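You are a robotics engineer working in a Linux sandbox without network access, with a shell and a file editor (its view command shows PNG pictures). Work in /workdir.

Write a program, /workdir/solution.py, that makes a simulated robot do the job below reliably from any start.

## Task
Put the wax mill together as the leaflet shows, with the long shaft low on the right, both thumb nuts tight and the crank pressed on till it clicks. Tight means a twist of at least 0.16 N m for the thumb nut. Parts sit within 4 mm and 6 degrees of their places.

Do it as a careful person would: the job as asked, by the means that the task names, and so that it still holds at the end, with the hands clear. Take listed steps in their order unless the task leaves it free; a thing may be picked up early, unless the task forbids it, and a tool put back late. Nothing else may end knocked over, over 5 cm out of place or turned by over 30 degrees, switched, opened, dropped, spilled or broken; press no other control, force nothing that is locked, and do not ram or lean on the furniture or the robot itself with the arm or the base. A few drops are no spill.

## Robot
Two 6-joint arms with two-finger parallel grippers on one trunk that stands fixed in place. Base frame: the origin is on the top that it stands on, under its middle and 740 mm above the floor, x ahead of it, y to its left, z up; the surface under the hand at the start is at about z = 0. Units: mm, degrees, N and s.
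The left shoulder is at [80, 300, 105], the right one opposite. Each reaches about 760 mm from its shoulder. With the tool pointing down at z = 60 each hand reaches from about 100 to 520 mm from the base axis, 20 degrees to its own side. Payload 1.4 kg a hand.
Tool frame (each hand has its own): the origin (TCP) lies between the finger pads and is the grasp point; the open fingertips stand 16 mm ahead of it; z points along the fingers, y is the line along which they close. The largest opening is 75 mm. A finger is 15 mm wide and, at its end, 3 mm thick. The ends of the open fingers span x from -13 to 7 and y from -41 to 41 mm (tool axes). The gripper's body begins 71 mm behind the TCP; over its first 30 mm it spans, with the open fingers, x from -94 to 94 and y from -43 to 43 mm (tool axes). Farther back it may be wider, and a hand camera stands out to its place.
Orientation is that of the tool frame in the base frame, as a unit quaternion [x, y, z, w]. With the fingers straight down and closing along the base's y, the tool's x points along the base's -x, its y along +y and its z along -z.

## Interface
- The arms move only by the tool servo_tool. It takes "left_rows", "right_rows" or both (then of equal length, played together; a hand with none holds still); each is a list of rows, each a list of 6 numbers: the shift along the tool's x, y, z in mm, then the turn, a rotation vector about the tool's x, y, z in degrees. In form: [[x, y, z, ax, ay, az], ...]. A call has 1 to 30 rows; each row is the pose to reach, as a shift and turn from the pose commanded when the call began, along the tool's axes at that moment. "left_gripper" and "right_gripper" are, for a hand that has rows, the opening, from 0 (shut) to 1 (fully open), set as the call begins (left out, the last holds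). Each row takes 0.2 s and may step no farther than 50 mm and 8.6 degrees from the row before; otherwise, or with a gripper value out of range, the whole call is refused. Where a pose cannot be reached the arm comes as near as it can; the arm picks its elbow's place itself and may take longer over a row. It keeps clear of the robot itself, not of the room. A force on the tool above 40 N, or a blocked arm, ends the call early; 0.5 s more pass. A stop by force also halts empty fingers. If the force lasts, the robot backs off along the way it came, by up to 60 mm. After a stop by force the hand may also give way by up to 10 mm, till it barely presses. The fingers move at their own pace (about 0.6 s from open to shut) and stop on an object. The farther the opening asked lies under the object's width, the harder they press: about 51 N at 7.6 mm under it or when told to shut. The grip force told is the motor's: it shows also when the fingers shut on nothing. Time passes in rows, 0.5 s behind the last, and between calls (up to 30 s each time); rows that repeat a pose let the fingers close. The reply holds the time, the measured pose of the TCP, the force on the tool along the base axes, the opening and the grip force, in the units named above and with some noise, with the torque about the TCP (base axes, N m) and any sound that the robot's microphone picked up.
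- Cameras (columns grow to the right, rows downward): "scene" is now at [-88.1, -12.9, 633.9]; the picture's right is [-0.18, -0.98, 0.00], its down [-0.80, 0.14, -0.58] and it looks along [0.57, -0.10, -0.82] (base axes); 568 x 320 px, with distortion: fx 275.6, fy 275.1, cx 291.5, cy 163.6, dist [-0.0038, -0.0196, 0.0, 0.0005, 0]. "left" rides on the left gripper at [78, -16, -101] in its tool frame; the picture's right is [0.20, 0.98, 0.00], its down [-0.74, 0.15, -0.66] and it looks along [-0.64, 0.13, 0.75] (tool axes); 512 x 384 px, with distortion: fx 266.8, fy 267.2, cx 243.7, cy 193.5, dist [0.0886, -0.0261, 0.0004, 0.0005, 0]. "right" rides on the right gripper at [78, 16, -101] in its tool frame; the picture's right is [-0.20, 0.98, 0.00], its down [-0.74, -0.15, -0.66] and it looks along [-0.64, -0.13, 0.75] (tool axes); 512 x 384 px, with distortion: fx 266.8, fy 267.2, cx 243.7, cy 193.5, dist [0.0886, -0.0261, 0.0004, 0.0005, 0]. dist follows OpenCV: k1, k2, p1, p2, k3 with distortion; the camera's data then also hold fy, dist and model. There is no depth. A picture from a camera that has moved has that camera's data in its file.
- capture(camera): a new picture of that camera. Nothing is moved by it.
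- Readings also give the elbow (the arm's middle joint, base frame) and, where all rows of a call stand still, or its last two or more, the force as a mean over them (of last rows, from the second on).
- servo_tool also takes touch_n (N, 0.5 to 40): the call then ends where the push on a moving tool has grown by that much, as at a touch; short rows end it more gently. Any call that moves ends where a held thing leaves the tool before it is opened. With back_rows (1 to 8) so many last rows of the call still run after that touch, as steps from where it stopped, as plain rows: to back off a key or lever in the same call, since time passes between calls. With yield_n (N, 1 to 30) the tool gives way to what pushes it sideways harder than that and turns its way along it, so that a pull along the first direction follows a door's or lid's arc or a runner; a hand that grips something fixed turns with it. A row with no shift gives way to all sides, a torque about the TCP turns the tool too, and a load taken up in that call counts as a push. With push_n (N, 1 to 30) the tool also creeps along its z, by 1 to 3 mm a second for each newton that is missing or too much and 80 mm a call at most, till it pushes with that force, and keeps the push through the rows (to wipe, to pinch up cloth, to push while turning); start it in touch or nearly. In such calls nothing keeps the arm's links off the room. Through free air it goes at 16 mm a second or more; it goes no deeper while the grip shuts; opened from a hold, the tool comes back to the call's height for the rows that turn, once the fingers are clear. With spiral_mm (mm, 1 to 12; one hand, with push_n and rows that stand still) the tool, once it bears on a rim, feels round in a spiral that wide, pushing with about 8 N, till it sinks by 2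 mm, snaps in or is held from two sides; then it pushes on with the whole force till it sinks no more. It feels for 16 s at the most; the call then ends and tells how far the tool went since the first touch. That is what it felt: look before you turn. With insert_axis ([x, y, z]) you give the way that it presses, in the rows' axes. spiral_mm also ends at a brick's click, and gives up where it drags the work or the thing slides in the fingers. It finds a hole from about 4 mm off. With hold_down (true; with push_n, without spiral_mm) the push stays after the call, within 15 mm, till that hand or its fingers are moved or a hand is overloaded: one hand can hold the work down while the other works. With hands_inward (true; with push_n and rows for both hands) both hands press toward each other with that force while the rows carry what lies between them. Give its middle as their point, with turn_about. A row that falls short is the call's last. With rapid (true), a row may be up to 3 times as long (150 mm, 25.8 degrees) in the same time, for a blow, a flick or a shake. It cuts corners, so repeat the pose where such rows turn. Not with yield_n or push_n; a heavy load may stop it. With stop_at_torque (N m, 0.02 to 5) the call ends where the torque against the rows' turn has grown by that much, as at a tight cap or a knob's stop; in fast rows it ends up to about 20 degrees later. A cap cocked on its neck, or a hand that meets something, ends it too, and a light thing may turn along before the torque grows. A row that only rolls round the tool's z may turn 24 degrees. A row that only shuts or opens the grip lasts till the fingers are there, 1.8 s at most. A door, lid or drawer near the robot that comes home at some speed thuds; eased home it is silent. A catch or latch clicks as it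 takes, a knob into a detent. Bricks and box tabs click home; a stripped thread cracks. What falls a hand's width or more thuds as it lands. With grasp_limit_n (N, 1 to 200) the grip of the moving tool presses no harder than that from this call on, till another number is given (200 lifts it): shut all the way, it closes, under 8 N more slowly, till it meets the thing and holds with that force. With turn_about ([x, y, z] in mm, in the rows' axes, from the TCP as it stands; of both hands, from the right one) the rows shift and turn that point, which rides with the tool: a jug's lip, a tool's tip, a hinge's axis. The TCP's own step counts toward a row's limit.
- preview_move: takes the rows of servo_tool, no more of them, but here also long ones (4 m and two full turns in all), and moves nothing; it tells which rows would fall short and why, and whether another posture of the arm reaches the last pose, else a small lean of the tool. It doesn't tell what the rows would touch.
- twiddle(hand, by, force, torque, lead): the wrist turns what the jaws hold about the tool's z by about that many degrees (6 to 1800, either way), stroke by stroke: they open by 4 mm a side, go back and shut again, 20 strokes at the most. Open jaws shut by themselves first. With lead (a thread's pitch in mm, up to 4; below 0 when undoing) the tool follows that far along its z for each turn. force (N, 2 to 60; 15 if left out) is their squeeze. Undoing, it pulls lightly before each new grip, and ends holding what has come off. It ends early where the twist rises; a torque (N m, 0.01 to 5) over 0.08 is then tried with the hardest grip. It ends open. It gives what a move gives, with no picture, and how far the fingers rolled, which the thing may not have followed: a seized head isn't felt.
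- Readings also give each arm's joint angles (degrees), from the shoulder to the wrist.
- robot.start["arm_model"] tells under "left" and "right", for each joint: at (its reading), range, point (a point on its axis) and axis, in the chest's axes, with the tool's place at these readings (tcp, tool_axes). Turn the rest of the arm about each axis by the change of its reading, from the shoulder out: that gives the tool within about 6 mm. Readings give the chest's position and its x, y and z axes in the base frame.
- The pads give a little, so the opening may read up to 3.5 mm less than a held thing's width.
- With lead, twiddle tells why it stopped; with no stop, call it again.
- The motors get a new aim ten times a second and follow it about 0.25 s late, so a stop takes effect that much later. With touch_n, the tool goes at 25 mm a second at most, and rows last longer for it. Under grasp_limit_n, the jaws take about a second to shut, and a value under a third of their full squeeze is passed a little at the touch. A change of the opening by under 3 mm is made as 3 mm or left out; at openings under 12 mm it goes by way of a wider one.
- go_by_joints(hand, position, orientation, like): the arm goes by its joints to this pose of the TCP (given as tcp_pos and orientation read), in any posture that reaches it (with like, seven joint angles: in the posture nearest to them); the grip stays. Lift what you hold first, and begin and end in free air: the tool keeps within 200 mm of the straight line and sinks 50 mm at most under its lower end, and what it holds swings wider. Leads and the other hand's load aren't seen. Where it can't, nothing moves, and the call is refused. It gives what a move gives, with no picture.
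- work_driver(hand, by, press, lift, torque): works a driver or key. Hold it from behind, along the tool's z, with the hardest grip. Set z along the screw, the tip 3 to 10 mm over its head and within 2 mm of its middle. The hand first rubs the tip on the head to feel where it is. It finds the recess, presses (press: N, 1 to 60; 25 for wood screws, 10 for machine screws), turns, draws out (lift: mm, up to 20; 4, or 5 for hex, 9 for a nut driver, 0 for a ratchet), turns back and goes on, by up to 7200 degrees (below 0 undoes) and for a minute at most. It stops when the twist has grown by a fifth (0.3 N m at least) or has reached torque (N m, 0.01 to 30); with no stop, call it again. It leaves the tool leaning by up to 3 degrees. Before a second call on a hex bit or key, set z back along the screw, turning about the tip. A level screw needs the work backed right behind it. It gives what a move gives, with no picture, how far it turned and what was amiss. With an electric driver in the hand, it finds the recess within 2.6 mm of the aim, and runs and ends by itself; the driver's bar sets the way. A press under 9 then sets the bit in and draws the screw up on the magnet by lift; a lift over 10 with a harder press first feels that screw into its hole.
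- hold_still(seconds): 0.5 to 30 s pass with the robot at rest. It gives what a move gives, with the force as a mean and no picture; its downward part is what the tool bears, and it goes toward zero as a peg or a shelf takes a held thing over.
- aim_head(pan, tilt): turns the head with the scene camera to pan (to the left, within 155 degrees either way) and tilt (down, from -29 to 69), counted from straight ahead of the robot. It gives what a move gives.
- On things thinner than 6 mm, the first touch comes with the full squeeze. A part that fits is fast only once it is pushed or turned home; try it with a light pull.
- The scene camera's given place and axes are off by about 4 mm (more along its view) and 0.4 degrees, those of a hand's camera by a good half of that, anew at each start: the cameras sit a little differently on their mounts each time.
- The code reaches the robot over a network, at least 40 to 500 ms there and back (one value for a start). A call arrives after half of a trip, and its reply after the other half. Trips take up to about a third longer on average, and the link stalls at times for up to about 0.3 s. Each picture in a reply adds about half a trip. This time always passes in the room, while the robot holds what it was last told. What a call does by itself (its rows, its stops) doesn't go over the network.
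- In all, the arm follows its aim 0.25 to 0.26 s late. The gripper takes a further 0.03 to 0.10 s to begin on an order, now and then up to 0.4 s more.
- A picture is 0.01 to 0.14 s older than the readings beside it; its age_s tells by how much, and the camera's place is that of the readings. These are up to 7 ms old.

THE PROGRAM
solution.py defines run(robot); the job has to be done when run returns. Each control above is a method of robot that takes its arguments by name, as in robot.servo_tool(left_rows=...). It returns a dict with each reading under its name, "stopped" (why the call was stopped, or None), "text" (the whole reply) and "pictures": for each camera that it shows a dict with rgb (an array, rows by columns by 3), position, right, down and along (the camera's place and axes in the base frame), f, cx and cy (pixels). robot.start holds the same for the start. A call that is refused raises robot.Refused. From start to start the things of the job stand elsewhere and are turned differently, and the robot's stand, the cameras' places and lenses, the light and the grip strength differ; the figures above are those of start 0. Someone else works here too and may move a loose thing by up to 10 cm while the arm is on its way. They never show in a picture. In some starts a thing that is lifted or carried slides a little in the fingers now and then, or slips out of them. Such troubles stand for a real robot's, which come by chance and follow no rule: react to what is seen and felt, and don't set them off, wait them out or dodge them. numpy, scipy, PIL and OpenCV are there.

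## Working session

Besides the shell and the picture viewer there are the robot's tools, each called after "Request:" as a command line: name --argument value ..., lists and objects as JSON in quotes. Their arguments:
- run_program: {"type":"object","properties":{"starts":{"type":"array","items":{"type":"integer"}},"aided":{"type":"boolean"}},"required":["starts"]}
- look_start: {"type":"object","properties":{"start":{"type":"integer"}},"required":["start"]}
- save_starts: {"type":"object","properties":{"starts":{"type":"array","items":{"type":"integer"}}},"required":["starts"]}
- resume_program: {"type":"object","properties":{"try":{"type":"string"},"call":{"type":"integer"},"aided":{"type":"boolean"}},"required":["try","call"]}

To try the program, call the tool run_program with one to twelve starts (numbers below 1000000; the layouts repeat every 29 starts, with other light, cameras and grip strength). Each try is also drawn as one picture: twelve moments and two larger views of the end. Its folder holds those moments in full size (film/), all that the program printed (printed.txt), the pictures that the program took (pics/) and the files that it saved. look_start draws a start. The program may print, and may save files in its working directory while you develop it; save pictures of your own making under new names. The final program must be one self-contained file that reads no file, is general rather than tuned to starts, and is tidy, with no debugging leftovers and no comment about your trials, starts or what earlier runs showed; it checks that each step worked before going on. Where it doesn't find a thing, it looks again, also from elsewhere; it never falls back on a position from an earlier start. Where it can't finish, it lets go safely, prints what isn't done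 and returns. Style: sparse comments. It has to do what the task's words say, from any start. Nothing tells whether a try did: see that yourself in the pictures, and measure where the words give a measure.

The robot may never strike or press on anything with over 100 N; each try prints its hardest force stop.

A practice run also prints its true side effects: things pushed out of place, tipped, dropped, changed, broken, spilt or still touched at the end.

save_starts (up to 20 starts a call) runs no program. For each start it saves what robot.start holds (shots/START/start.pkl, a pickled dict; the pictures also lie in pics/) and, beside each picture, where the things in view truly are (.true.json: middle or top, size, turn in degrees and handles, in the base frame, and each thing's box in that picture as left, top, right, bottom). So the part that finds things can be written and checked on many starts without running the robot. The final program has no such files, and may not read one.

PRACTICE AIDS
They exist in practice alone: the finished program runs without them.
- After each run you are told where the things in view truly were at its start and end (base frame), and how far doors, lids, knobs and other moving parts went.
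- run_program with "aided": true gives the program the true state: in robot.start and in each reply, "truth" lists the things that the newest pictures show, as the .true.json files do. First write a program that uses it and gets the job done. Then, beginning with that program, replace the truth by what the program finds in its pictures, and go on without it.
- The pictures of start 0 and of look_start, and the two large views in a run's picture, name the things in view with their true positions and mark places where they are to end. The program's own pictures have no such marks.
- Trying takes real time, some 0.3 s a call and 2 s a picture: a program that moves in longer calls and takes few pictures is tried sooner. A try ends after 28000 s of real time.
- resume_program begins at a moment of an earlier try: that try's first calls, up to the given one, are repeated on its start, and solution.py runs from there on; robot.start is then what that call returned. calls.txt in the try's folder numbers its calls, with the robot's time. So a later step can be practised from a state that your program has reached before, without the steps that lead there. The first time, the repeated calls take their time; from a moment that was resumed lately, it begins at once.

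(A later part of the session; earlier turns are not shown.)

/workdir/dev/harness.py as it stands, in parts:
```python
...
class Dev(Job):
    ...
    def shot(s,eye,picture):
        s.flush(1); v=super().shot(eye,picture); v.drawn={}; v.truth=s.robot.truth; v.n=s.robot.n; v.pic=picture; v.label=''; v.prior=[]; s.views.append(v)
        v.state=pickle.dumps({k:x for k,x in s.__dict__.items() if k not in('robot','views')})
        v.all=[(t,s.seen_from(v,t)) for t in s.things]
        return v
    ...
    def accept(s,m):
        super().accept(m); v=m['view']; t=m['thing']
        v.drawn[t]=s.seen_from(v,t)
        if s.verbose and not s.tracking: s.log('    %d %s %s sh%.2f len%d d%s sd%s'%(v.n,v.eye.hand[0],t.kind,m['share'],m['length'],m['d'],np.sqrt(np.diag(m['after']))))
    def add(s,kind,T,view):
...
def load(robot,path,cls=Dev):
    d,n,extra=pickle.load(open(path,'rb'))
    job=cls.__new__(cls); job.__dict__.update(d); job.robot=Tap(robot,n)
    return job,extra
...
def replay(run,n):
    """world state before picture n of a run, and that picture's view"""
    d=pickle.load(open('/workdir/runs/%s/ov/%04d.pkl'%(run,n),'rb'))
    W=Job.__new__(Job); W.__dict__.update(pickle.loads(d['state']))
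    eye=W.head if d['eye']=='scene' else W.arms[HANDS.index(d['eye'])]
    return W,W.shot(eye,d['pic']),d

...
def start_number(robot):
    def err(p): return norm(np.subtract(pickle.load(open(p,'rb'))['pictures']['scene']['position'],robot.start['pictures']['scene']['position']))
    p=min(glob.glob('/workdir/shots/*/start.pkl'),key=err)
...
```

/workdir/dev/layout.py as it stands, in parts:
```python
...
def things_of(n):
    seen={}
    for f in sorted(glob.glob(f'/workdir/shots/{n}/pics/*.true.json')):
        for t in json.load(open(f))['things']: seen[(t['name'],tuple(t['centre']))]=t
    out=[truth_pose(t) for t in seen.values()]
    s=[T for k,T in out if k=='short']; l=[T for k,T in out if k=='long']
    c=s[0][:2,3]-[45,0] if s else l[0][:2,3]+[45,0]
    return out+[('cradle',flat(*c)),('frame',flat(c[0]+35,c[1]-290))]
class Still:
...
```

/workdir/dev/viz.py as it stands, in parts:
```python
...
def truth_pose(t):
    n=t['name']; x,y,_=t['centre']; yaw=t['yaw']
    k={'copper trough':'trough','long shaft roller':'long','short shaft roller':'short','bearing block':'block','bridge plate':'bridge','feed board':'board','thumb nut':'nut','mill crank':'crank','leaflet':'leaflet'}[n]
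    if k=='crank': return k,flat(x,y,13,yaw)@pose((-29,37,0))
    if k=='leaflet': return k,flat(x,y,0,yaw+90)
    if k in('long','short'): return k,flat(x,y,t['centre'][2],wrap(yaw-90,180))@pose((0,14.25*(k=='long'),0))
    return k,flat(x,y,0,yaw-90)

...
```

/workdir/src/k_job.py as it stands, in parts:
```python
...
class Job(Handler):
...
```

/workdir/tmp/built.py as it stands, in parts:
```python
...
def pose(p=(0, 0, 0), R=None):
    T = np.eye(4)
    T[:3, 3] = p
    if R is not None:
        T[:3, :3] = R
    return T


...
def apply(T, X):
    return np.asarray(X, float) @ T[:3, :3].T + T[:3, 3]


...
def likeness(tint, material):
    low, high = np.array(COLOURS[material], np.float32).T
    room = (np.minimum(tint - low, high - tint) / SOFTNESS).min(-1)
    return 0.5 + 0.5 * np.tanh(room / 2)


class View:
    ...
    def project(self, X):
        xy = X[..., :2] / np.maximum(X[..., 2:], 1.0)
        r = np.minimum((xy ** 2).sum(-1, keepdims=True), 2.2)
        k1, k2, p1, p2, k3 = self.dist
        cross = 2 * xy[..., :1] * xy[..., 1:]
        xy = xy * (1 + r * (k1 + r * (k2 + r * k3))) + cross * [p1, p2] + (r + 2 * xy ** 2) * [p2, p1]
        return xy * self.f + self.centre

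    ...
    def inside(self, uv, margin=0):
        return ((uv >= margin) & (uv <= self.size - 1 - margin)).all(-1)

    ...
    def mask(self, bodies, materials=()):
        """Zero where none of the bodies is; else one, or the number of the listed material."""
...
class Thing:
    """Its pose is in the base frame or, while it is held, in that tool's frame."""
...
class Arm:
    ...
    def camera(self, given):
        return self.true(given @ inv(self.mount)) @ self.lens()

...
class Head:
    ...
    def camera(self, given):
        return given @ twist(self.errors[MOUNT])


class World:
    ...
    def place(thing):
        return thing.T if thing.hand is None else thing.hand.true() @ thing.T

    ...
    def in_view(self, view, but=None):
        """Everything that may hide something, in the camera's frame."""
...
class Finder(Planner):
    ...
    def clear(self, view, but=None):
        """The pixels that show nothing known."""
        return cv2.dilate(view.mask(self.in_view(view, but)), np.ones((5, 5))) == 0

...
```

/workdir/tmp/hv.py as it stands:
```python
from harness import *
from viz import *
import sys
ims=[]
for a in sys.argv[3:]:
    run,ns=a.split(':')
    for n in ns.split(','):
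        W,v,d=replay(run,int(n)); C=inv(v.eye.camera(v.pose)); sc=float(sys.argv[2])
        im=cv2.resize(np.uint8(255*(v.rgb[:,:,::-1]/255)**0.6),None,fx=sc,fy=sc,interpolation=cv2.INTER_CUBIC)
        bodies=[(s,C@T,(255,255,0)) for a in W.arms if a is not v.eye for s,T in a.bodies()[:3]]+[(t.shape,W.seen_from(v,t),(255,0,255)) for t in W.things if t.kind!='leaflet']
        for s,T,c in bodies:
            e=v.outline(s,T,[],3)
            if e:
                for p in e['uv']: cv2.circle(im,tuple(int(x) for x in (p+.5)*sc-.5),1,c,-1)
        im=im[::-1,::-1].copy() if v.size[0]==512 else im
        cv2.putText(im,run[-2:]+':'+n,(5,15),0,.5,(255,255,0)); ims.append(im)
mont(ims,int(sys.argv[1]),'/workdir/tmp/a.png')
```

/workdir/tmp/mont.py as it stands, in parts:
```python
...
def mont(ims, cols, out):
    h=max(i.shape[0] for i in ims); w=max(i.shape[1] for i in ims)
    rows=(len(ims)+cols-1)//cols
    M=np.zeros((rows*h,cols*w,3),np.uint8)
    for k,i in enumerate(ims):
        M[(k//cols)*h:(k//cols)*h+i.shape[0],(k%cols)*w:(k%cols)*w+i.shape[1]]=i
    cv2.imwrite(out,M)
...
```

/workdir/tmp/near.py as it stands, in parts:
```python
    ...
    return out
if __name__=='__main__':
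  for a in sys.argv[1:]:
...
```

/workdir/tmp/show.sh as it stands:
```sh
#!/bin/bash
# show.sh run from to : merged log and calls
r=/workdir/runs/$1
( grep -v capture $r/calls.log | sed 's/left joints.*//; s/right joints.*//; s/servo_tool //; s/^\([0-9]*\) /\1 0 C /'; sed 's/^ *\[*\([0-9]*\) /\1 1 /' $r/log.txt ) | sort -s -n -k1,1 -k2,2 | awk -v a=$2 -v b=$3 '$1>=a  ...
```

View /workdir/tmp/a.png

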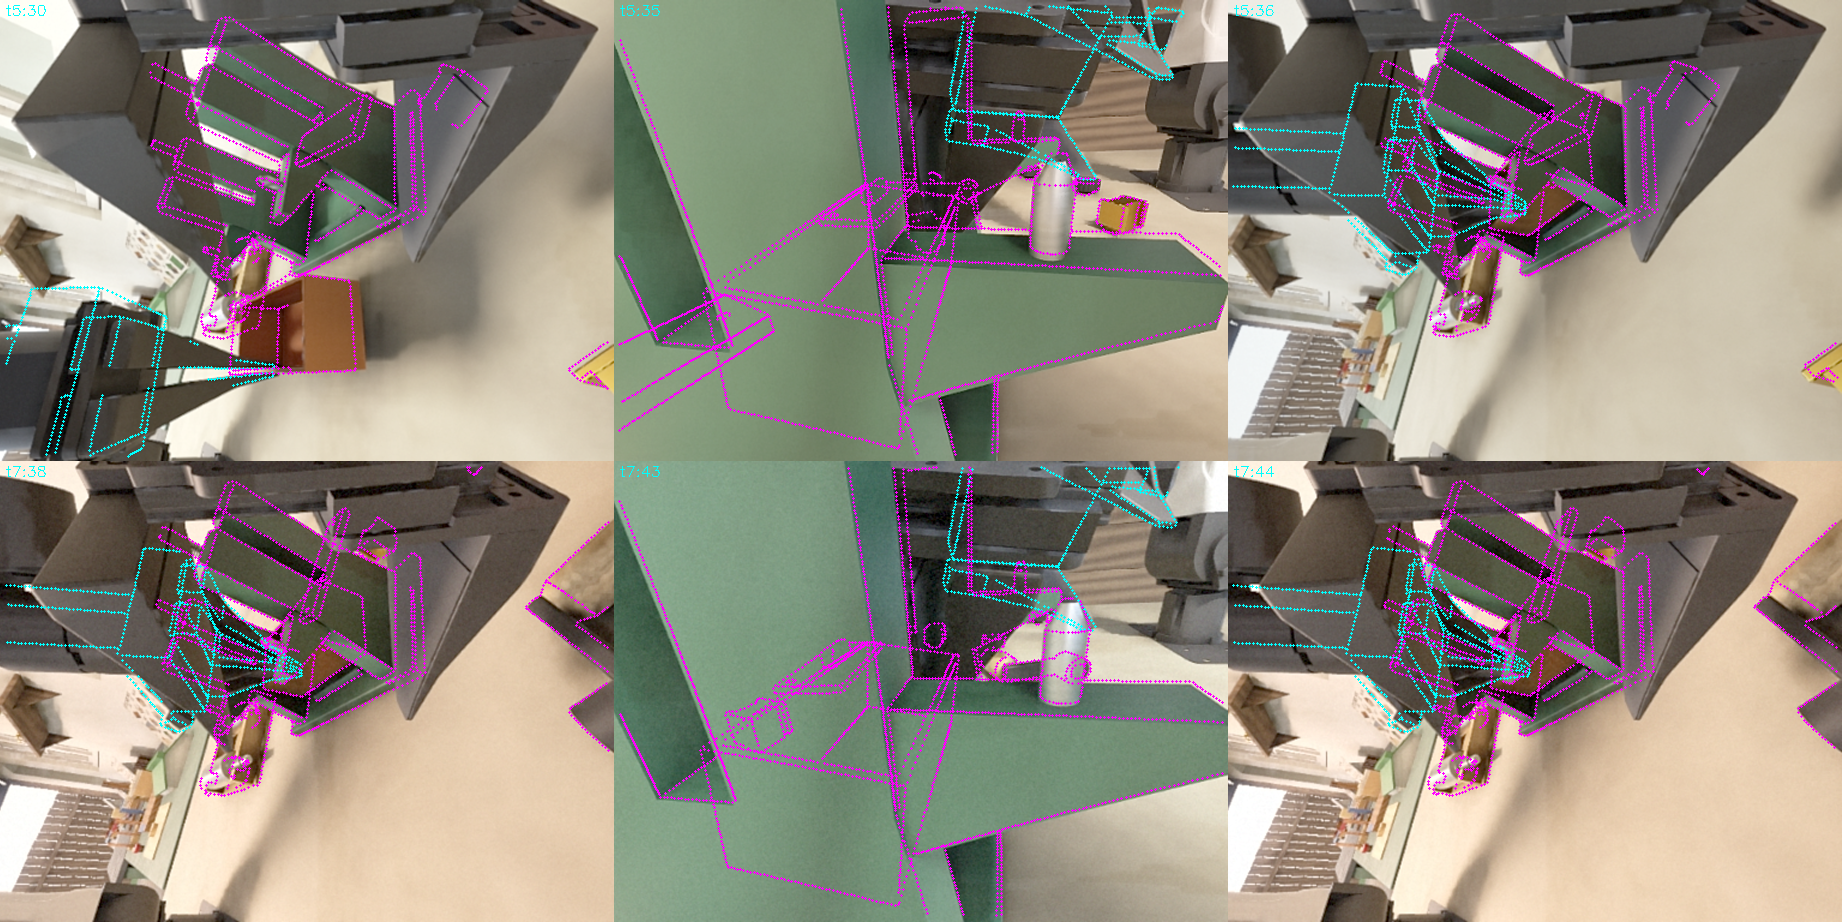

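```bash
cd /workdir && cat dev/layout.py; cat > tmp/t.py <<'EOF'
from layout import *
for n in (8,12,17,19):
    print(n,[(k,T[:2,3].round().tolist()) for k,T in things_of(n)])
EOF
./py tmp/t.py; for n in 8 12 17 19; do echo == $n; grep -E " add |TROUBLE|missing|STEP" runs/019_start$n/log.txt | cut -c1-90 | grep -E "nut|crank|missing" | head -20; done
```

```text
from viz import *
import glob
def things_of(n):
    seen={}
    for f in sorted(glob.glob(f'/workdir/shots/{n}/pics/*.true.json')):
        for t in json.load(open(f))['things']: seen[(t['name'],tuple(t['centre']))]=t
    out=[truth_pose(t) for t in seen.values()]
    s=[T for k,T in out if k=='short']; l=[T for k,T in out if k=='long']
    c=s[0][:2,3]-[45,0] if s else l[0][:2,3]+[45,0]
    return out+[('cradle',flat(*c)),('frame',flat(c[0]+35,c[1]-290))]
class Still:
    class Refused(Exception): pass
    def __init__(s,n): s.start=pickle.load(open(f'/workdir/shots/{n}/start.pkl','rb'))
8 [('trough', [644.0, 99.0]), ('long', [268.0, 339.0]), ('short', [358.0, 340.0]), ('block', [195.0, 124.0]), ('block', [135.0, 28.0]), ('bridge', [431.0, -399.0]), ('board', [466.0, -78.0]), ('nut', [285.0, -335.0]), ('nut', [156.0, -445.0]), ('crank', [362.0, -200.0]), ('leaflet', [662.0, -235.0]), ('cradle', [313.0, 340.0]), ('frame', [348.0, 50.0])]
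12 [('trough', [486.0, 362.0]), ('long', [218.0, 389.0]), ('short', [308.0, 390.0]), ('block', [185.0, -167.0]), ('block', [286.0, -62.0]), ('bridge', [355.0, -341.0]), ('board', [471.0, 167.0]), ('nut', [-17.0, -154.0]), ('nut', [215.0, -330.0]), ('crank', [134.0, -45.0]), ('leaflet', [579.0, -185.0]), ('cradle', [263.0, 390.0]), ('frame', [298.0, 100.0])]
17 [('trough', [448.0, -26.0]), ('long', [218.0, 189.0]), ('short', [308.0, 190.0]), ('block', [89.0, -117.0]), ('block', [60.0, -566.0]), ('bridge', [419.0, -396.0]), ('board', [426.0, -207.0]), ('nut', [47.0, -492.0]), ('crank', [271.0, -281.0]), ('leaflet', [603.0, -329.0]), ('cradle', [263.0, 190.0]), ('frame', [298.0, -100.0])]
19 [('trough', [517.0, 244.0]), ('long', [268.0, 289.0]), ('short', [358.0, 290.0]), ('block', [281.0, -294.0]), ('block', [225.0, -16.0]), ('bridge', [469.0, -276.0]), ('board', [566.0, 65.0]), ('nut', [358.0, -324.0]), ('nut', [385.0, -522.0]), ('crank', [259.0, -126.0]), ('leaflet', [662.0, -299.0]), ('cradle', [313.0, 290.0]), ('frame', [348.0, 0.0])]
== 8
[4 7s] add crank [ 362.7 -204.9] -28 up [ 0. -0.  1.] True
[6 19s] add nut [ 280.1 -335.3] 0 up [-0. -0.  1.] True
[45 108s] missing ['nut']
[394 748s] STEP ('nut', 1)
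[509 1022s] STEP ('nut', -1)
[535 1093s] TROUBLE the nut was not found ['choose']
[559 1153s] TROUBLE the nut was not found ['choose']
[585 1216s] TROUBLE the nut was not found ['choose']
[588 1226s] add crank [ 366.5 -202.5] -17 up [-0. -0.  1.] True
[635 1329s] TROUBLE the nut was not found ['choose']
[652 1379s] add nut [ 152.2 -462.3] -160 up [-0. -0. -1.] True
[655 1394s] TROUBLE the nut is not where it was ['fetch', 'pick', 'stays', 'confirm']
[678 1457s] TROUBLE the nut was not found ['choose']
[703 1536s] TROUBLE the nut was not found ['choose']
[708 1554s] add crank [ 367.7 -202.6] -19 up [-0. -0.  1.] True
[755 1678s] TROUBLE the nut was not found ['choose']
[784 1788s] TROUBLE the nut was not found ['choose']
[809 1867s] TROUBLE the nut was not found ['choose']
== 12
[4 7s] add nut [ -19.8 -160.7] 0 up [0. 0. 1.] True
[4 7s] add nut [ 214.9 -338.1] 0 up [ 0. -0.  1.] True
[6 20s] add crank [135.4 -43.9] -8 up [0. 0. 1.] True
[310 576s] STEP ('nut', 1)
[313 589s] TROUBLE the nut is not where it was ['fetch', 'pick', 'stays', 'confirm']
[435 882s] STEP ('nut', -1)
[439 891s] add nut [ -23.3 -155.1] 0 up [ 0. -0.  1.] False
[441 893s] add nut [ -20.5 -150.9] 0 up [ 0. -0.  1.] False
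[445 900s] add nut [ -16.3 -149.4] 0 up [ 0. -0.  1.] False
[447 905s] add nut [ -25.5 -155.1] 0 up [0. 0. 1.] True
[454 922s] TROUBLE the nut is not where it was ['fetch', 'pick', 'stays', 'confirm']
[458 934s] add nut [ -23.3 -155.2] 0 up [ 0. -0.  1.] False
[460 936s] add nut [ -20.5 -151. ] 0 up [-0.  0.  1.] False
[464 942s] add nut [ -16.6 -149.6] 0 up [ 0. -0.  1.] False
[466 947s] add nut [ -25.5 -155.2] 0 up [ 0. -0.  1.] True
[471 962s] TROUBLE the nut is not where it was ['fetch', 'pick', 'stays', 'confirm']
[474 972s] add nut [ -23.3 -155.3] 0 up [ 0. -0.  1.] False
[476 975s] add nut [ -20.4 -151.1] 0 up [-0.  0.  1.] False
[480 981s] add nut [ -16.7 -149.6] 0 up [-0.  0.  1.] False
[482 986s] add nut [ -25.5 -155.1] 0 up [-0. -0.  1.] True
== 17
[26 72s] add nut [ 289.1 -429.7] 0 up [-0.  0.  1.] True
[30 83s] add nut [ 301.  -423.3] -1 up [ 0. -0.  1.] True
[65 184s] missing ['crank']
[123 350s] add nut [  67.  -492.9] 0 up [-0.  0.  1.] True
[153 452s] add nut [ 301.3 -424.9] 0 up [-0. -0.  1.] True
[172 531s] add crank [ 382.4 -342.8] 144 up [ 0.  0. -1.] True
[172 531s] add nut [ 302.3 -423.8] 0 up [-0.  0.  1.] True
[198 585s] add nut [  67.4 -492.8] 0 up [0. 0. 1.] True
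== 19
[10 31s] add nut [ 363.3 -315.6] 0 up [0. 0. 1.] True
[28 80s] add crank [ 266.9 -119.3] -19 up [-0.  0.  1.] True
[55 138s] missing ['nut']
[398 671s] STEP ('nut', 1)
[519 956s] STEP ('nut', -1)
[535 992s] add nut [ 398.4 -514.7] 60 up [ 0.  0. -1.] True
[556 1048s] TROUBLE the nut is not where it was ['fetch', 'pick', 'stays', 'confirm']
[586 1144s] TROUBLE the nut was not found ['choose']
[613 1227s] TROUBLE the nut was not found ['choose']
[647 1356s] add nut [159.6  52.9] 150 up [ 1.  0. -0.] True
[652 1384s] TROUBLE the nut is not where it was ['fetch', 'pick', 'stays', 'confirm']
[655 1398s] add nut [159.6  53.2] 149 up [ 1.  0. -0.] False
[674 1496s] add nut [169.8  71.8] 151 up [ 1. -0. -0.] True
[678 1519s] TROUBLE the nut is not where it was ['fetch', 'pick', 'stays', 'confirm']
[704 1631s] TROUBLE the nut was not found ['choose']
[732 1773s] TROUBLE the nut was not found ['choose']
[735 1786s] add nut [169.6  71. ] 151 up [ 1. -0. -0.] True
[745 1812s] add crank [ 267.9 -118.7] -19 up [-0.  0.  1.] True
[749 1826s] TROUBLE the nut is not where it was ['fetch', 'pick', 'stays', 'confirm']
[753 1836s] add nut [159.5  53.1] 150 up [ 1.  0. -0.] False
```

```bash
cd /workdir && cat > tmp/crops.py <<'EOF'
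# crops.py run x,y,z from to : crops round a true place in all pictures that show it
from harness import *
from viz import *
import sys
run=sys.argv[1]; P=np.array(eval(sys.argv[2]),float); ims=[]
for f in sorted(glob.glob('/workdir/runs/%s/ov/*.pkl'%run)):
    n=int(f[-8:-4])
    if not int(sys.argv[3])<=n<=int(sys.argv[4]): continue
    W,v,d=replay(run,n); X=apply(inv(v.eye.camera(v.pose)),P); uv=v.project(X)
    if X[2]<0 or not v.inside(uv,3) or np.abs(X[:2]/X[2]).max()>1.2: continue
    r=int(max(v.f[0]*45/X[2],18)); x,y=uv.astype(int)
    im=cv2.resize(cut(np.uint8(255*(v.rgb[:,:,::-1]/255)**0.8),x-r,y-r,2*r,2*r),(200,200),interpolation=cv2.INTER_CUBIC)
    lk=cv2.resize(cut(np.uint8(255*likeness(v.tint,'iron')),x-r,y-r,2*r,2*r),(200,200),interpolation=cv2.INTER_NEAREST)
    cl=cv2.resize(cut(np.uint8(255*W.clear(v)),x-r,y-r,2*r,2*r),(200,200),interpolation=cv2.INTER_NEAREST)
    im=np.vstack([im,cv2.resize(np.dstack([lk,lk,255-cl]),(200,200))])
    cv2.putText(im,'%d %s %s'%(n,d['eye'][0],v.tint[y,x].round(2).tolist()),(2,12),0,.36,(0,0,255)); ims.append(im)
mont(ims[:18],9,'/workdir/tmp/a.png')
EOF
sed -i 's/v.tint\[y,x\].round(2).tolist()/" ".join("%.2f"%a for a in v.tint[y,x])/' tmp/crops.py; ./py tmp/crops.py 019_start8 156,-445,10 0 660
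```

```text
(no output)
```

View /workdir/tmp/a.png

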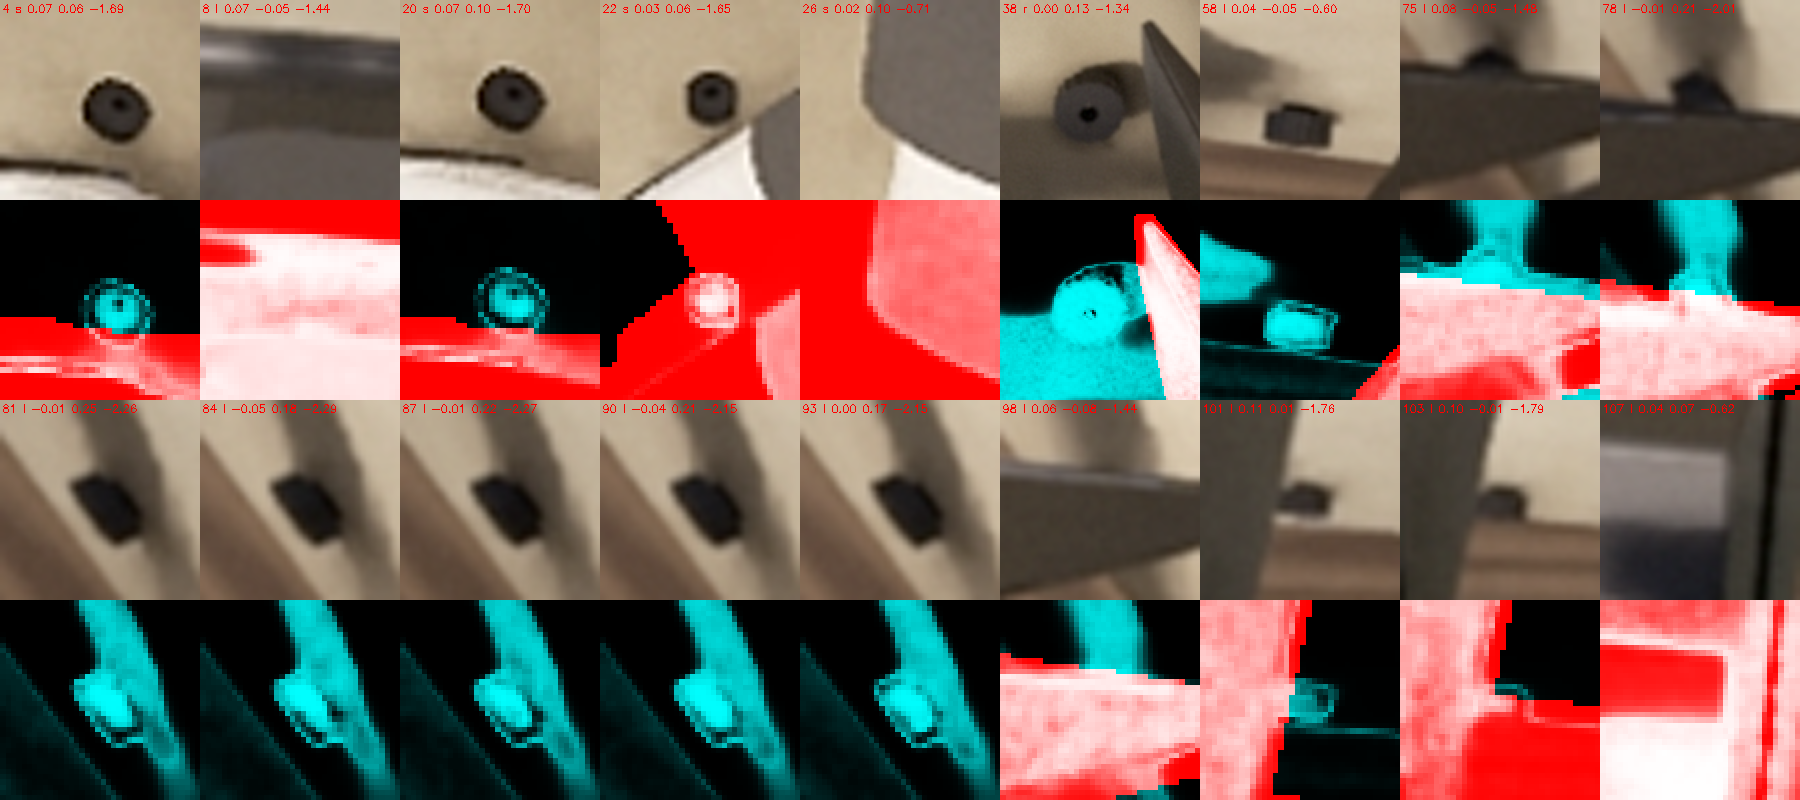

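```bash
cd /workdir && ./py tmp/crops.py 019_start19 385,-522,10 0 560 && cp tmp/a.png tmp/b.png && ./py tmp/crops.py 019_start17 271,-281,13 0 70 && cp tmp/a.png tmp/c.png; ./py tmp/hv.py 3 1.1 019_start12:313,454,471 019_start19:535,538,556; bash tmp/show.sh 019_start19 533 560 ' frame \| bridge sh' | cut -c1-170
```

```text
534  C 992.3 right_rows=20 right_gripper=1.0 | [414.6, -490.4, 85.1] F[0.7, -1.7, 0.6] M[0.03, -0.04, 0.02] o74.9 g0
535  track nut True r:73 moved [ 0.1 -0. -0. -0. -0. 0. ]
535  992s] add nut [ 398.4 -514.7] 60 up [ 0. 0. -1.] True
535  992s] plan nut right w 30 pad [-1.5 0. 7.4] z [0.5, 0.0, 0.87] hop [160.8 62.8]
536  C 997.5 right_rows=2 right_gripper=0.72 | [363.2, -527.2, 55.8] F[-0.2, 0.6, 0.1] M[0.03, -0.02, 0.0] o53.9 g0
537  r nut sh0.78 len141 d[ 0.8 -0.4 -2.6 -0.1 0.1 0. ] sd[0.2 0.1 0.8 0.4 0.4 3.4]
538  C 1001.6 right_rows=4 | [380.9, -513.5, 15.5] F[0.1, -0.9, 1.3] M[-0.01, 0.0, 0.0] o53.9 g0
539  r nut sh0.77 len173 d[ 0.2 1.1 -1.6 0. -0. 0.3] sd[0.1 0.1 0.5 0.4 0.4 2.4]
540  C 1004.6 right_rows=1 | [382.7, -512.5, 14.0] F[1.2, -0.1, 1.3] M[0.03, 0.01, 0.01] o53.9 g0
541  C 1006.1 right_rows=1 grasp_limit_n=200 right_gripper=0.0 | [383.2, -512.4, 14.0] F[0.8, -1.9, 0.4] M[0.01, 0.02, 0.01] o28.7 g52
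542  C 1007.2 right_rows=2 | [382.9, -512.0, 44.3] F[0.4, -0.3, -2.2] M[-0.01, -0.01, 0.0] o28.7 g51
543  track nut True r:45/46/46 moved [ 1.4 -0.1 -0.3 0.2 -0.2 0. ]
543  1007s] held nut at [ 35.9 -520.6 47.8] miss [ 0. -0.1 0. ] TRUE [ 37. -522. 38.] yaw -175.0 tilt 1 err [5.8 1.9 1.7]
543  1007s] plan nut right w 30 pad [-3.1 0.1 8.8] z [0.5, 0.0, 0.87] hop [160.8 62.8]
543  1007s] route nut low len 651 high 0 max 53 minx 161 t 0.3
544  C 1015.9 right_rows=30 | [207.3, -32.4, 59.4] F[-0.4, -1.6, -0.6] M[0.01, 0.0, 0.01] o28.7 g52
545  C 1017.8 right_rows=6 | [165.9, 48.1, 49.5] F[0.0, -4.2, -0.9] M[-0.04, 0.03, 0.02] o28.7 g52
546  track nut True r:41/44/45 moved [ 0. -0. 0.2 -0. -0.2 -0. ]
546  1018s] held nut at [-197.4 52.2 45.9] miss [-47.9 28.6 0. ] TRUE [-191. 63. 43.] yaw -12.0 tilt 78 err [-2.7 -6.1 1.8]
547  C 1020.8 right_rows=7 touch_n=20 | [166.0, 48.4, 21.6] F[-0.9, -0.7, 3.2] M[-0.06, 0.03, -0.01] o28.7 g52
548  C 1021.6 right_rows=1 | [165.8, 47.5, 22.3] F[0.7, 3.6, -0.8] M[-0.07, -0.03, -0.04] o28.7 g52
549  C 1022.6 right_rows=1 right_gripper=0.51 | [165.6, 48.1, 23.0] F[-0.1, -1.4, -0.4] M[-0.02, -0.02, 0.01] o37.8 g0
550  C 1024.1 right_rows=4 | [149.4, 17.2, 56.1] F[1.7, 2.1, -0.8] M[0.04, -0.04, 0.02] o37.8 g0
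550  1024s] plan nut left w 30 pad [ 0. 0. 12.5] z [0.82, 0.0, -0.57] hop [199.1 36.5]
551  C 1030.2 right_rows=15 | [263.9, -366.3, 312.9] F[0.1, 0.7, -1.8] M[-0.02, -0.03, -0.07] o37.8 g0
552  C 1034.3 left_rows=17 left_gripper=0.59 | [175.1, 97.3, 62.5] F[3.3, 0.8, 0.0] M[0.06, -0.03, -0.06] o44.4 g0
553  l nut sh0.53 len232 d[-0.1 0. -0. 0. 0.1 0. ] sd[0.9 0.2 0.2 0.7 0.3 0.3]
553  1034s] plan nut right w 30 pad [ 1.8 0. 12.4] z [-0.61, 0.0, -0.79] hop [200. 105.]
554  C 1044.3 left_rows=16 | [277.6, 351.1, 314.6] F[2.2, -0.6, 1.7] M[0.0, -0.01, 0.01] o44.4 g0
555  C 1048.5 right_rows=17 right_gripper=0.72 | [142.9, 5.1, 45.5] F[0.3, 2.4, 0.3] M[-0.01, 0.04, -0.02] o53.9 g0
556  1048s] TROUBLE the nut is not where it was ['fetch', 'pick', 'stays', 'confirm']
557  C 1057.8 right_rows=17 | [267.4, -366.6, 311.0] F[-0.5, 1.0, -3.4] M[-0.06, -0.06, -0.08] o53.9 g0
558  C 1059.9 aim_head pan=-12 tilt=50
560  C 1062.9 aim_head pan=-55 tilt=62Traceback (most recent call last):
  File "/workdir/tmp/hv.py", line 8, in <module>
    W,v,d=replay(run,int(n)); C=inv(v.eye.camera(v.pose)); sc=float(sys.argv[2])
          ~~~~~~^^^^^^^^^^^^
  File "/workdir/dev/harness.py", line 133, in replay
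    d=pickle.load(open('/workdir/runs/%s/ov/%04d.pkl'%(run,n),'rb'))
                  ~~~~^^^^^^^^^^^^^^^^^^^^^^^^^^^^^^^^^^^^^^^^^^^^^
FileNotFoundError: [Errno 2] No such file or directory: '/workdir/runs/019_start19/ov/0538.pkl'
```

View /workdir/tmp/a.png

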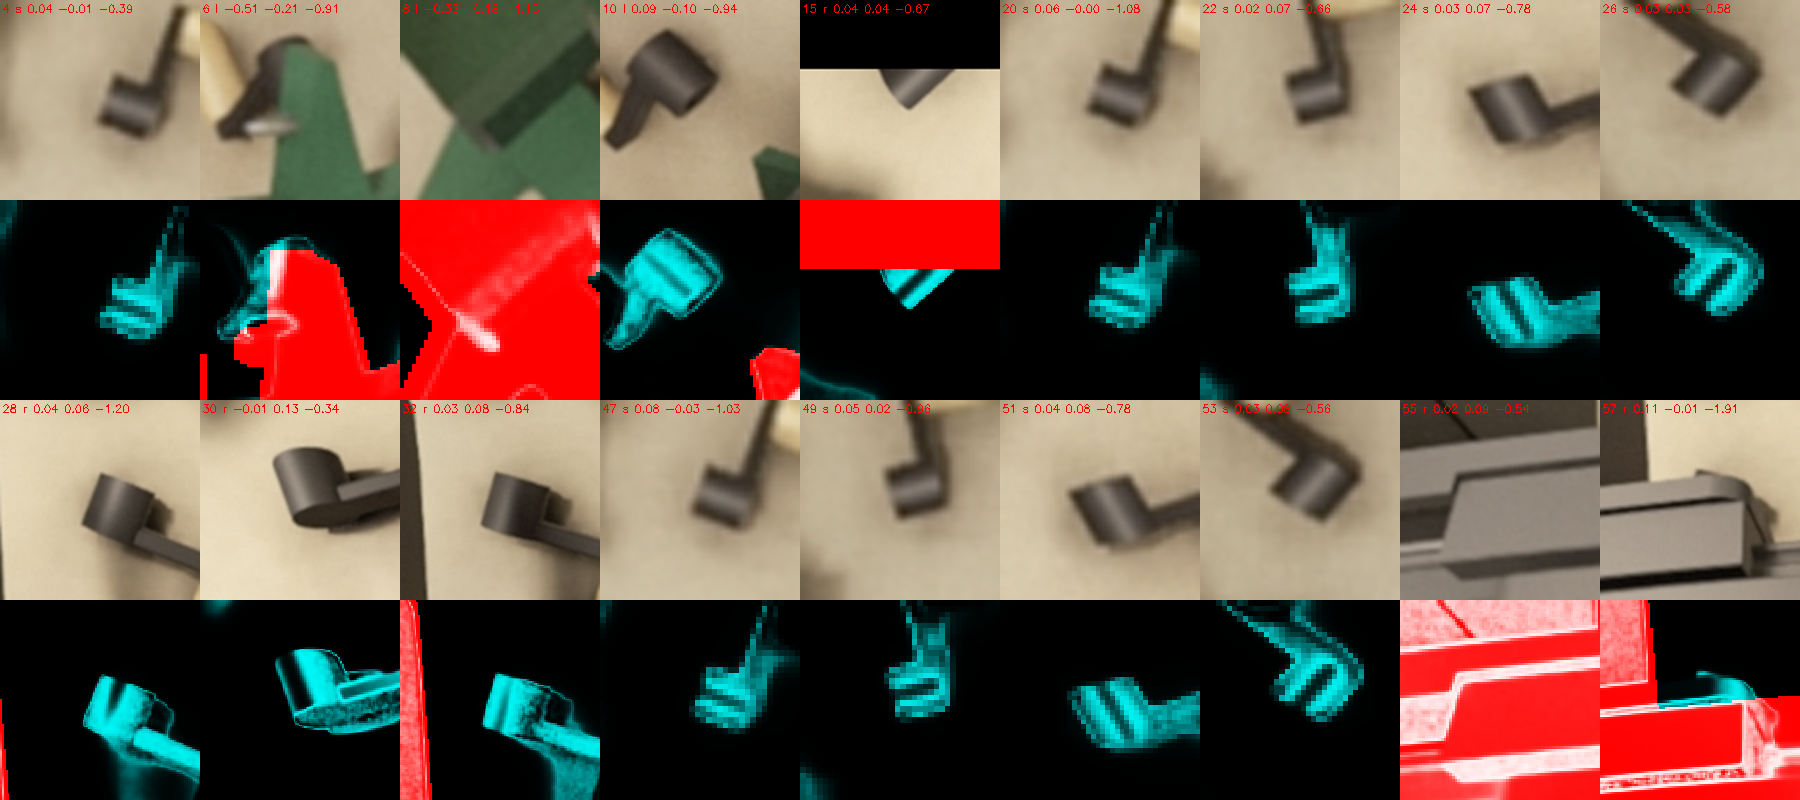

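View /workdir/tmp/c.png

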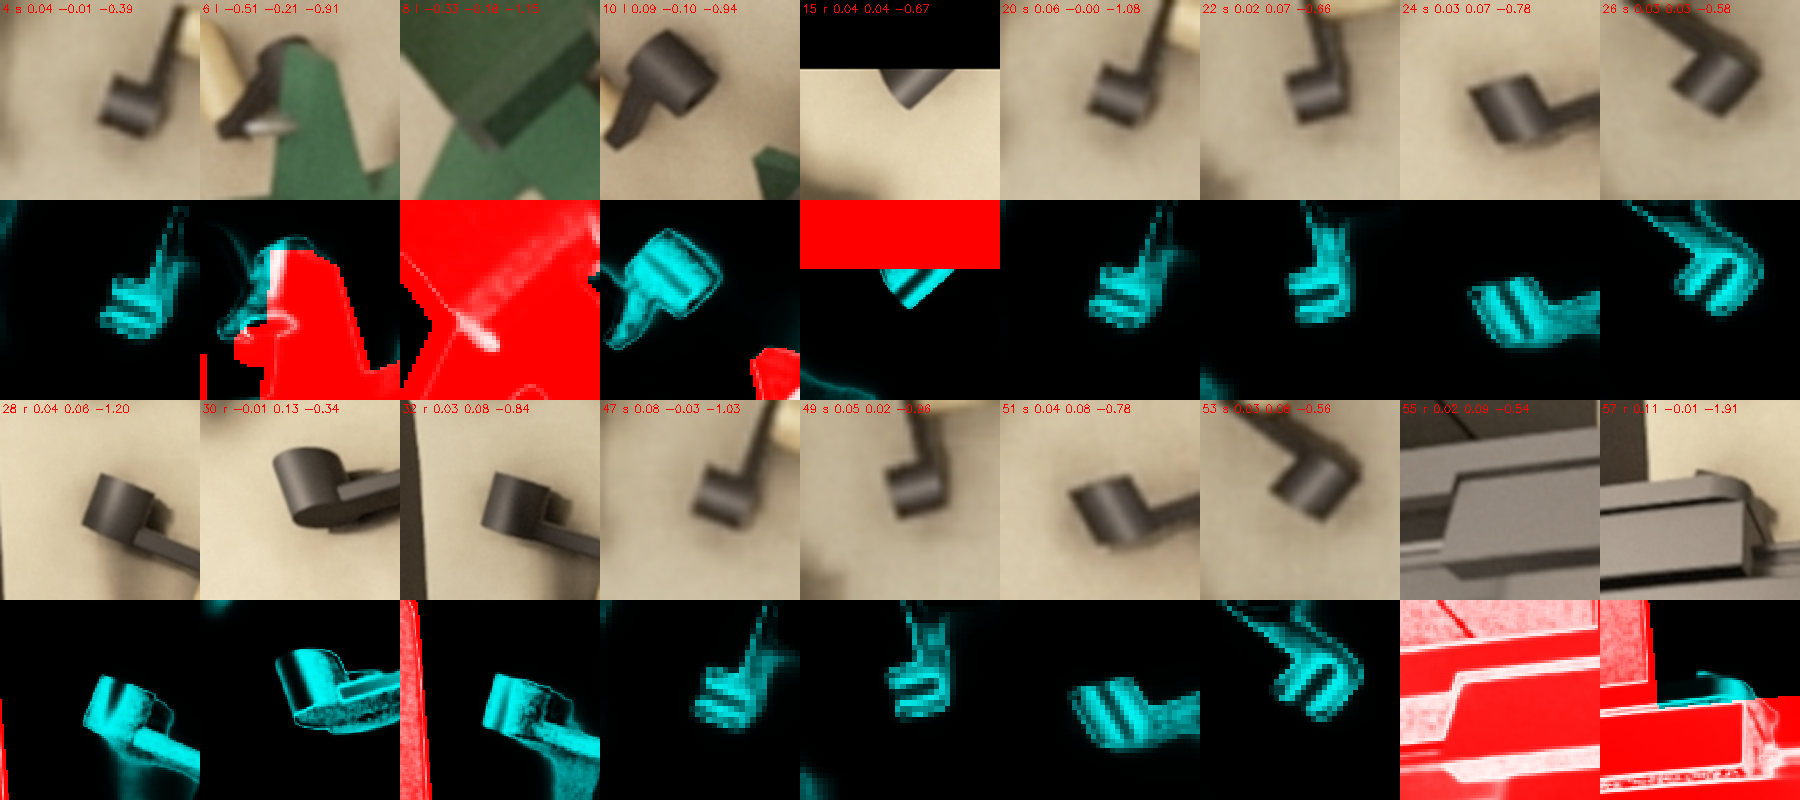

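```bash
cd /workdir && ./py tmp/hv.py 3 1.1 019_start12:313,454,471 019_start19:535,539,556
```

```text
(no output)
```

View /workdir/tmp/a.png

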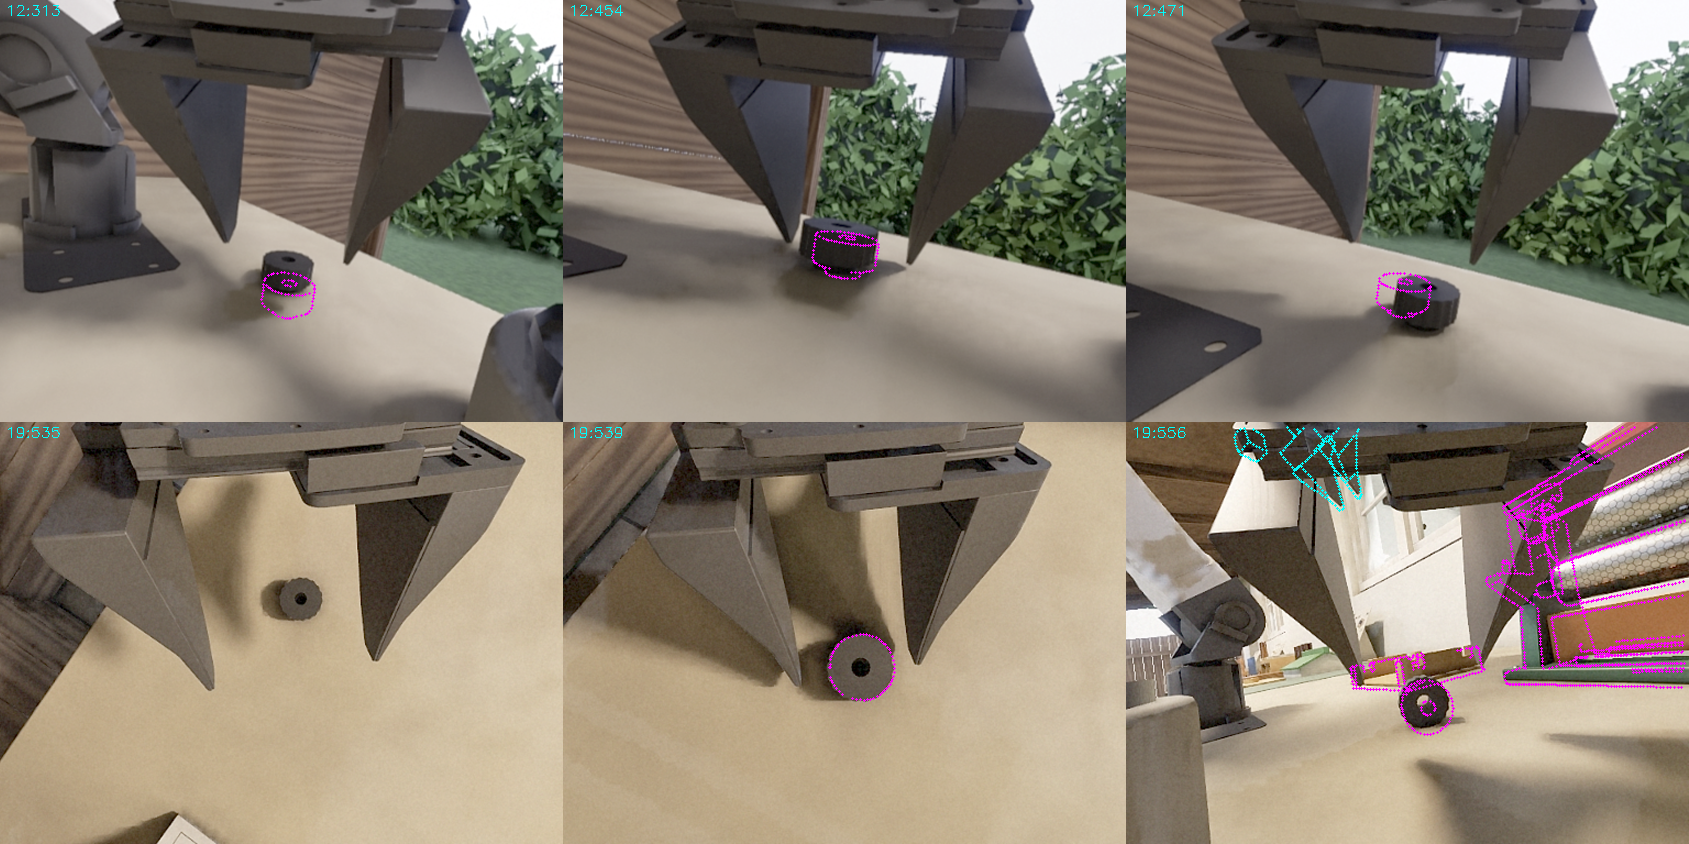

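Request:
save_starts --starts '[29,30,31,32,33,34,35,36,37,38,39,40,41,42,43,44,45,46,47,48]'

```text
shots/29: start.pkl, pics/000_scene.true.json, pics/000_right.true.json, pics/000_left.true.json
shots/30: start.pkl, pics/000_scene.true.json, pics/000_right.true.json, pics/000_left.true.json
shots/31: start.pkl, pics/000_scene.true.json, pics/000_right.true.json, pics/000_left.true.json
shots/32: start.pkl, pics/000_scene.true.json, pics/000_right.true.json, pics/000_left.true.json
shots/33: start.pkl, pics/000_scene.true.json, pics/000_right.true.json, pics/000_left.true.json
shots/34: start.pkl, pics/000_scene.true.json, pics/000_right.true.json, pics/000_left.true.json
shots/35: start.pkl, pics/000_scene.true.json, pics/000_right.true.json, pics/000_left.true.json
shots/36: start.pkl, pics/000_scene.true.json, pics/000_right.true.json, pics/000_left.true.json
shots/37: start.pkl, pics/000_scene.true.json, pics/000_right.true.json, pics/000_left.true.json
shots/38: start.pkl, pics/000_scene.true.json, pics/000_right.true.json, pics/000_left.true.json
shots/39: start.pkl, pics/000_scene.true.json, pics/000_right.true.json, pics/000_left.true.json
shots/40: start.pkl, pics/000_scene.true.json, pics/000_right.true.json, pics/000_left.true.json
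shots/41: start.pkl, pics/000_scene.true.json, pics/000_right.true.json, pics/000_left.true.json
shots/42: start.pkl, pics/000_scene.true.json, pics/000_right.true.json, pics/000_left.true.json
shots/43: start.pkl, pics/000_scene.true.json, pics/000_right.true.json, pics/000_left.true.json
shots/44: start.pkl, pics/000_scene.true.json, pics/000_right.true.json, pics/000_left.true.json
shots/45: start.pkl, pics/000_scene.true.json, pics/000_right.true.json, pics/000_left.true.json
shots/46: start.pkl, pics/000_scene.true.json, pics/000_right.true.json, pics/000_left.true.json
shots/47: start.pkl, pics/000_scene.true.json, pics/000_right.true.json, pics/000_left.true.json
shots/48: start.pkl, pics/000_scene.true.json, pics/000_right.true.json, pics/000_left.true.json
```

```bash
cd /workdir && ls runs; for r in runs/*; do echo -n "$r:$(ls $r/ov 2>/dev/null | wc -l) "; done; echo; ls shots; cat > tmp/t.py <<'EOF'
from harness import *
W,v,d=replay('019_start17',28); t=d['truth']; print(type(t)); print(t if not isinstance(t,dict) else t['things'])
EOF
./py tmp/t.py | cut -c1-1500
```

```text
002_start1
003_start2
004_start2
005_start2
006_start2
007_start2
008_start2
008_start5
009_start0
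009_start2
010_start0
010_start2
011_start0
012_start0
012_start10
012_start11
012_start18
012_start2
012_start5
013_start11
014_start11
015_start0
015_start10
015_start11
015_start13
015_start14
015_start16
015_start18
015_start2
015_start3
015_start4
015_start5
015_start7
016_start13
017_start18
018_start0
018_start6
019_start0
019_start1
019_start12
019_start17
019_start19
019_start2
019_start3
019_start4
019_start5
019_start7
019_start8
019_start9
runs/002_start1:0 runs/003_start2:0 runs/004_start2:0 runs/005_start2:0 runs/006_start2:0 runs/007_start2:0 runs/008_start2:0 runs/008_start5:0 runs/009_start0:8 runs/009_start2:19 runs/010_start0:13 runs/010_start2:13 runs/011_start0:19 runs/012_start0:96 runs/012_start10:50 runs/012_start11:92 runs/012_start18:59 runs/012_start2:48 runs/012_start5:47 runs/013_start11:0 runs/014_start11:12 runs/015_start0:158 runs/015_start10:57 runs/015_start11:148 runs/015_start13:169 runs/015_start14:67 runs/015_start16:117 runs/015_start18:91 runs/015_start2:183 runs/015_start3:234 runs/015_start4:29 runs/015_start5:18 runs/015_start7:172 runs/016_start13:28 runs/017_start18:0 runs/018_start0:22 runs/018_start6:407 runs/019_start0:445 runs/019_start1:49 runs/019_start12:265 runs/019_start17:92 runs/019_start19:365 runs/019_start2:372 runs/019_start3:482 runs/019_start4:427 runs/019_start5:378 runs/019_start7:499 runs/019_start8:353 runs/019_start9:509 
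0
1
10
11
12
13
14
15
16
17
18
19
2
29
3
30
31
32
33
34
35
36
37
38
39
4
40
41
42
43
44
45
46
47
48
5
6
7
8
9
<class 'list'>
[{'name': 'copper trough', 'centre': [448.0, -26.0, 23.0], 'size': [116.0, 58.0, 46.0], 'yaw': -164.0, 'tilt': 0, 'foot_top_z': [0.0, 46.0]}, {'name': 'long shaft roller', 'centre': [218.0, 175.0, 30.0], 'size': [44.0, 44.0, 191.0], 'yaw': 90.0, 'tilt': 90, 'foot_top_z': [8.0, 52.0]}, {'name': 'short shaft roller', 'centre': [308.0, 190.0, 30.0], 'size': [44.0, 44.0, 162.0], 'yaw': -90.0, 'tilt': 90, 'foot_top_z': [8.0, 52.0]}, {'name': 'bearing block', 'centre': [89.0, -117.0, 15.0], 'size': [27.0, 26.0, 30.0], 'yaw': 91.0, 'tilt': 0, 'foot_top_z': [0.0, 30.0]}, {'name': 'bridge plate', 'centre': [419.0, -396.0, 14.0], 'size': [172.0, 70.0, 28.0], 'yaw': -90.0, 'tilt': 0, 'foot_top_z': [0.0, 28.0]}, {'name': 'feed board', 'centre': [426.0, -207.0, 6.0], 'size': [168.0, 48.0, 12.0], 'yaw': -89.0, 'tilt': 0, 'foot_top_z': [0.0, 12.0]}, {'name': 'thumb nut', 'centre': [282.0, -429.0, 9.0], 'size': [30.0, 30.0, 17.0], 'yaw': 59.0, 'tilt': 0, 'foot_top_z': [0.0, 17.0]}, {'name': 'mill crank', 'centre': [272.0, -328.0, 13.0], 'size': [84.0, 26.0, 74.0], 'yaw': -37.0, 'tilt': 90, 'foot_top_z': [0.0, 26.0]}, {'name': 'leaflet', 'centre': [603.0, -329.0, 133.0], 'size': [420.0, 193.0, 265.0], 'yaw': -85.0, 'tilt': 0, 'foot_top_z': [0.0, 265.0]}]
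```

```bash
cd /workdir && cat > dev/bench.py <<'EOF'
# builds a set of pictures with the true table poses of what they show
from harness import *
from layout import things_of, Still
import json
KINDS=('trough','bridge','board','block','crank','nut')
def world(case):
    if case['run']:
        W,v,d=replay(case['run'],case['n']); W.fallen=set()
    else:
        W=Job(Still(case['n'])); pic=W.robot.start['pictures'][case['eye']]
        for k,T in things_of(case['n']): W.lay(Thing(k,T),T,1,1)
        eye=W.head if case['eye']=='scene' else W.arms[HANDS.index(case['eye'])]
        v=W.shot(eye,pic)
    return W,v
def lying_truth(tr):
    out=[]
    for t in tr:
        k,T=truth_pose(t)
        if k in KINDS and abs(t['foot_top_z'][0])<1.5 and abs(t['tilt']-90*(k=='crank'))<3: out.append((k,T))
        elif k in KINDS: out.append((k+'?',pose(t['centre'])))
    return out
def visible(W,v,k,T):
    C=inv(v.eye.camera(v.pose)); X=apply(C@T,SHAPES[k].corners)
    if X[:,2].min()<20 or not v.inside(v.project(X),2).all() or np.abs(X[:,:2]/X[:,2:]).max()>1.15: return 0,0
    M=v.mask([(SHAPES[k],C@T)])>0
    own=[t for t in W.things if t.kind==k and norm(W.place(t)[:3,3]-T[:3,3])<40]
    hid=v.mask(W.in_view(v,own[0] if own else None))>0
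    return (M&~hid).sum()/max(M.sum(),1),M.sum()
if __name__=='__main__':
    cases=[]
    for n in [*range(20),*range(29,49)]:
        for eye in ('scene','left','right'): cases.append(dict(run=None,n=n,eye=eye,truth=[(k,T) for k,T in things_of(n) if k in KINDS]))
    for r in sorted(glob.glob('runs/01[589]_*')):
        last={}
        for f in sorted(glob.glob(r+'/ov/*.pkl')):
            d=pickle.load(open(f,'rb'))
            if not d.get('truth') or 'state' not in d: continue
            p=np.r_[d['pic']['position'],200*np.array(d['pic']['along'])]
            if any(norm(p-q)<25 for q in last.setdefault(d['eye'],[])): continue
            last[d['eye']].append(p)
            cases.append(dict(run=r[5:],n=int(f[-8:-4]),eye=d['eye'],truth=lying_truth(d['truth'])))
    out=[]
    for c in cases:
        try: W,v=world(c)
        except Exception as e: continue
        c['seen']=[(k,T,*visible(W,v,k,T),(v.eye.camera(v.pose)[2,3]-10)/norm(v.eye.camera(v.pose)[:3,3]-T[:3,3]),norm(v.eye.camera(v.pose)[:3,3]-T[:3,3])) for k,T in c['truth'] if k in KINDS]
        c['seen']=[s for s in c['seen'] if s[2]>.7 and s[3]>50]
        if c['seen']: out.append(c)
    pickle.dump(out,open('tmp/cases.pkl','wb'))
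    print(len(out),{k:sum(s[0]==k for c in out for s in c['seen']) for k in KINDS},sum(c['eye']=='scene' for c in out))
EOF
time ./py dev/bench.py
```

```text
1030 {'trough': 140, 'bridge': 175, 'board': 213, 'block': 520, 'crank': 344, 'nut': 644} 111
real	3m57.610s
user	3m18.967s
sys	0m12.044s
```

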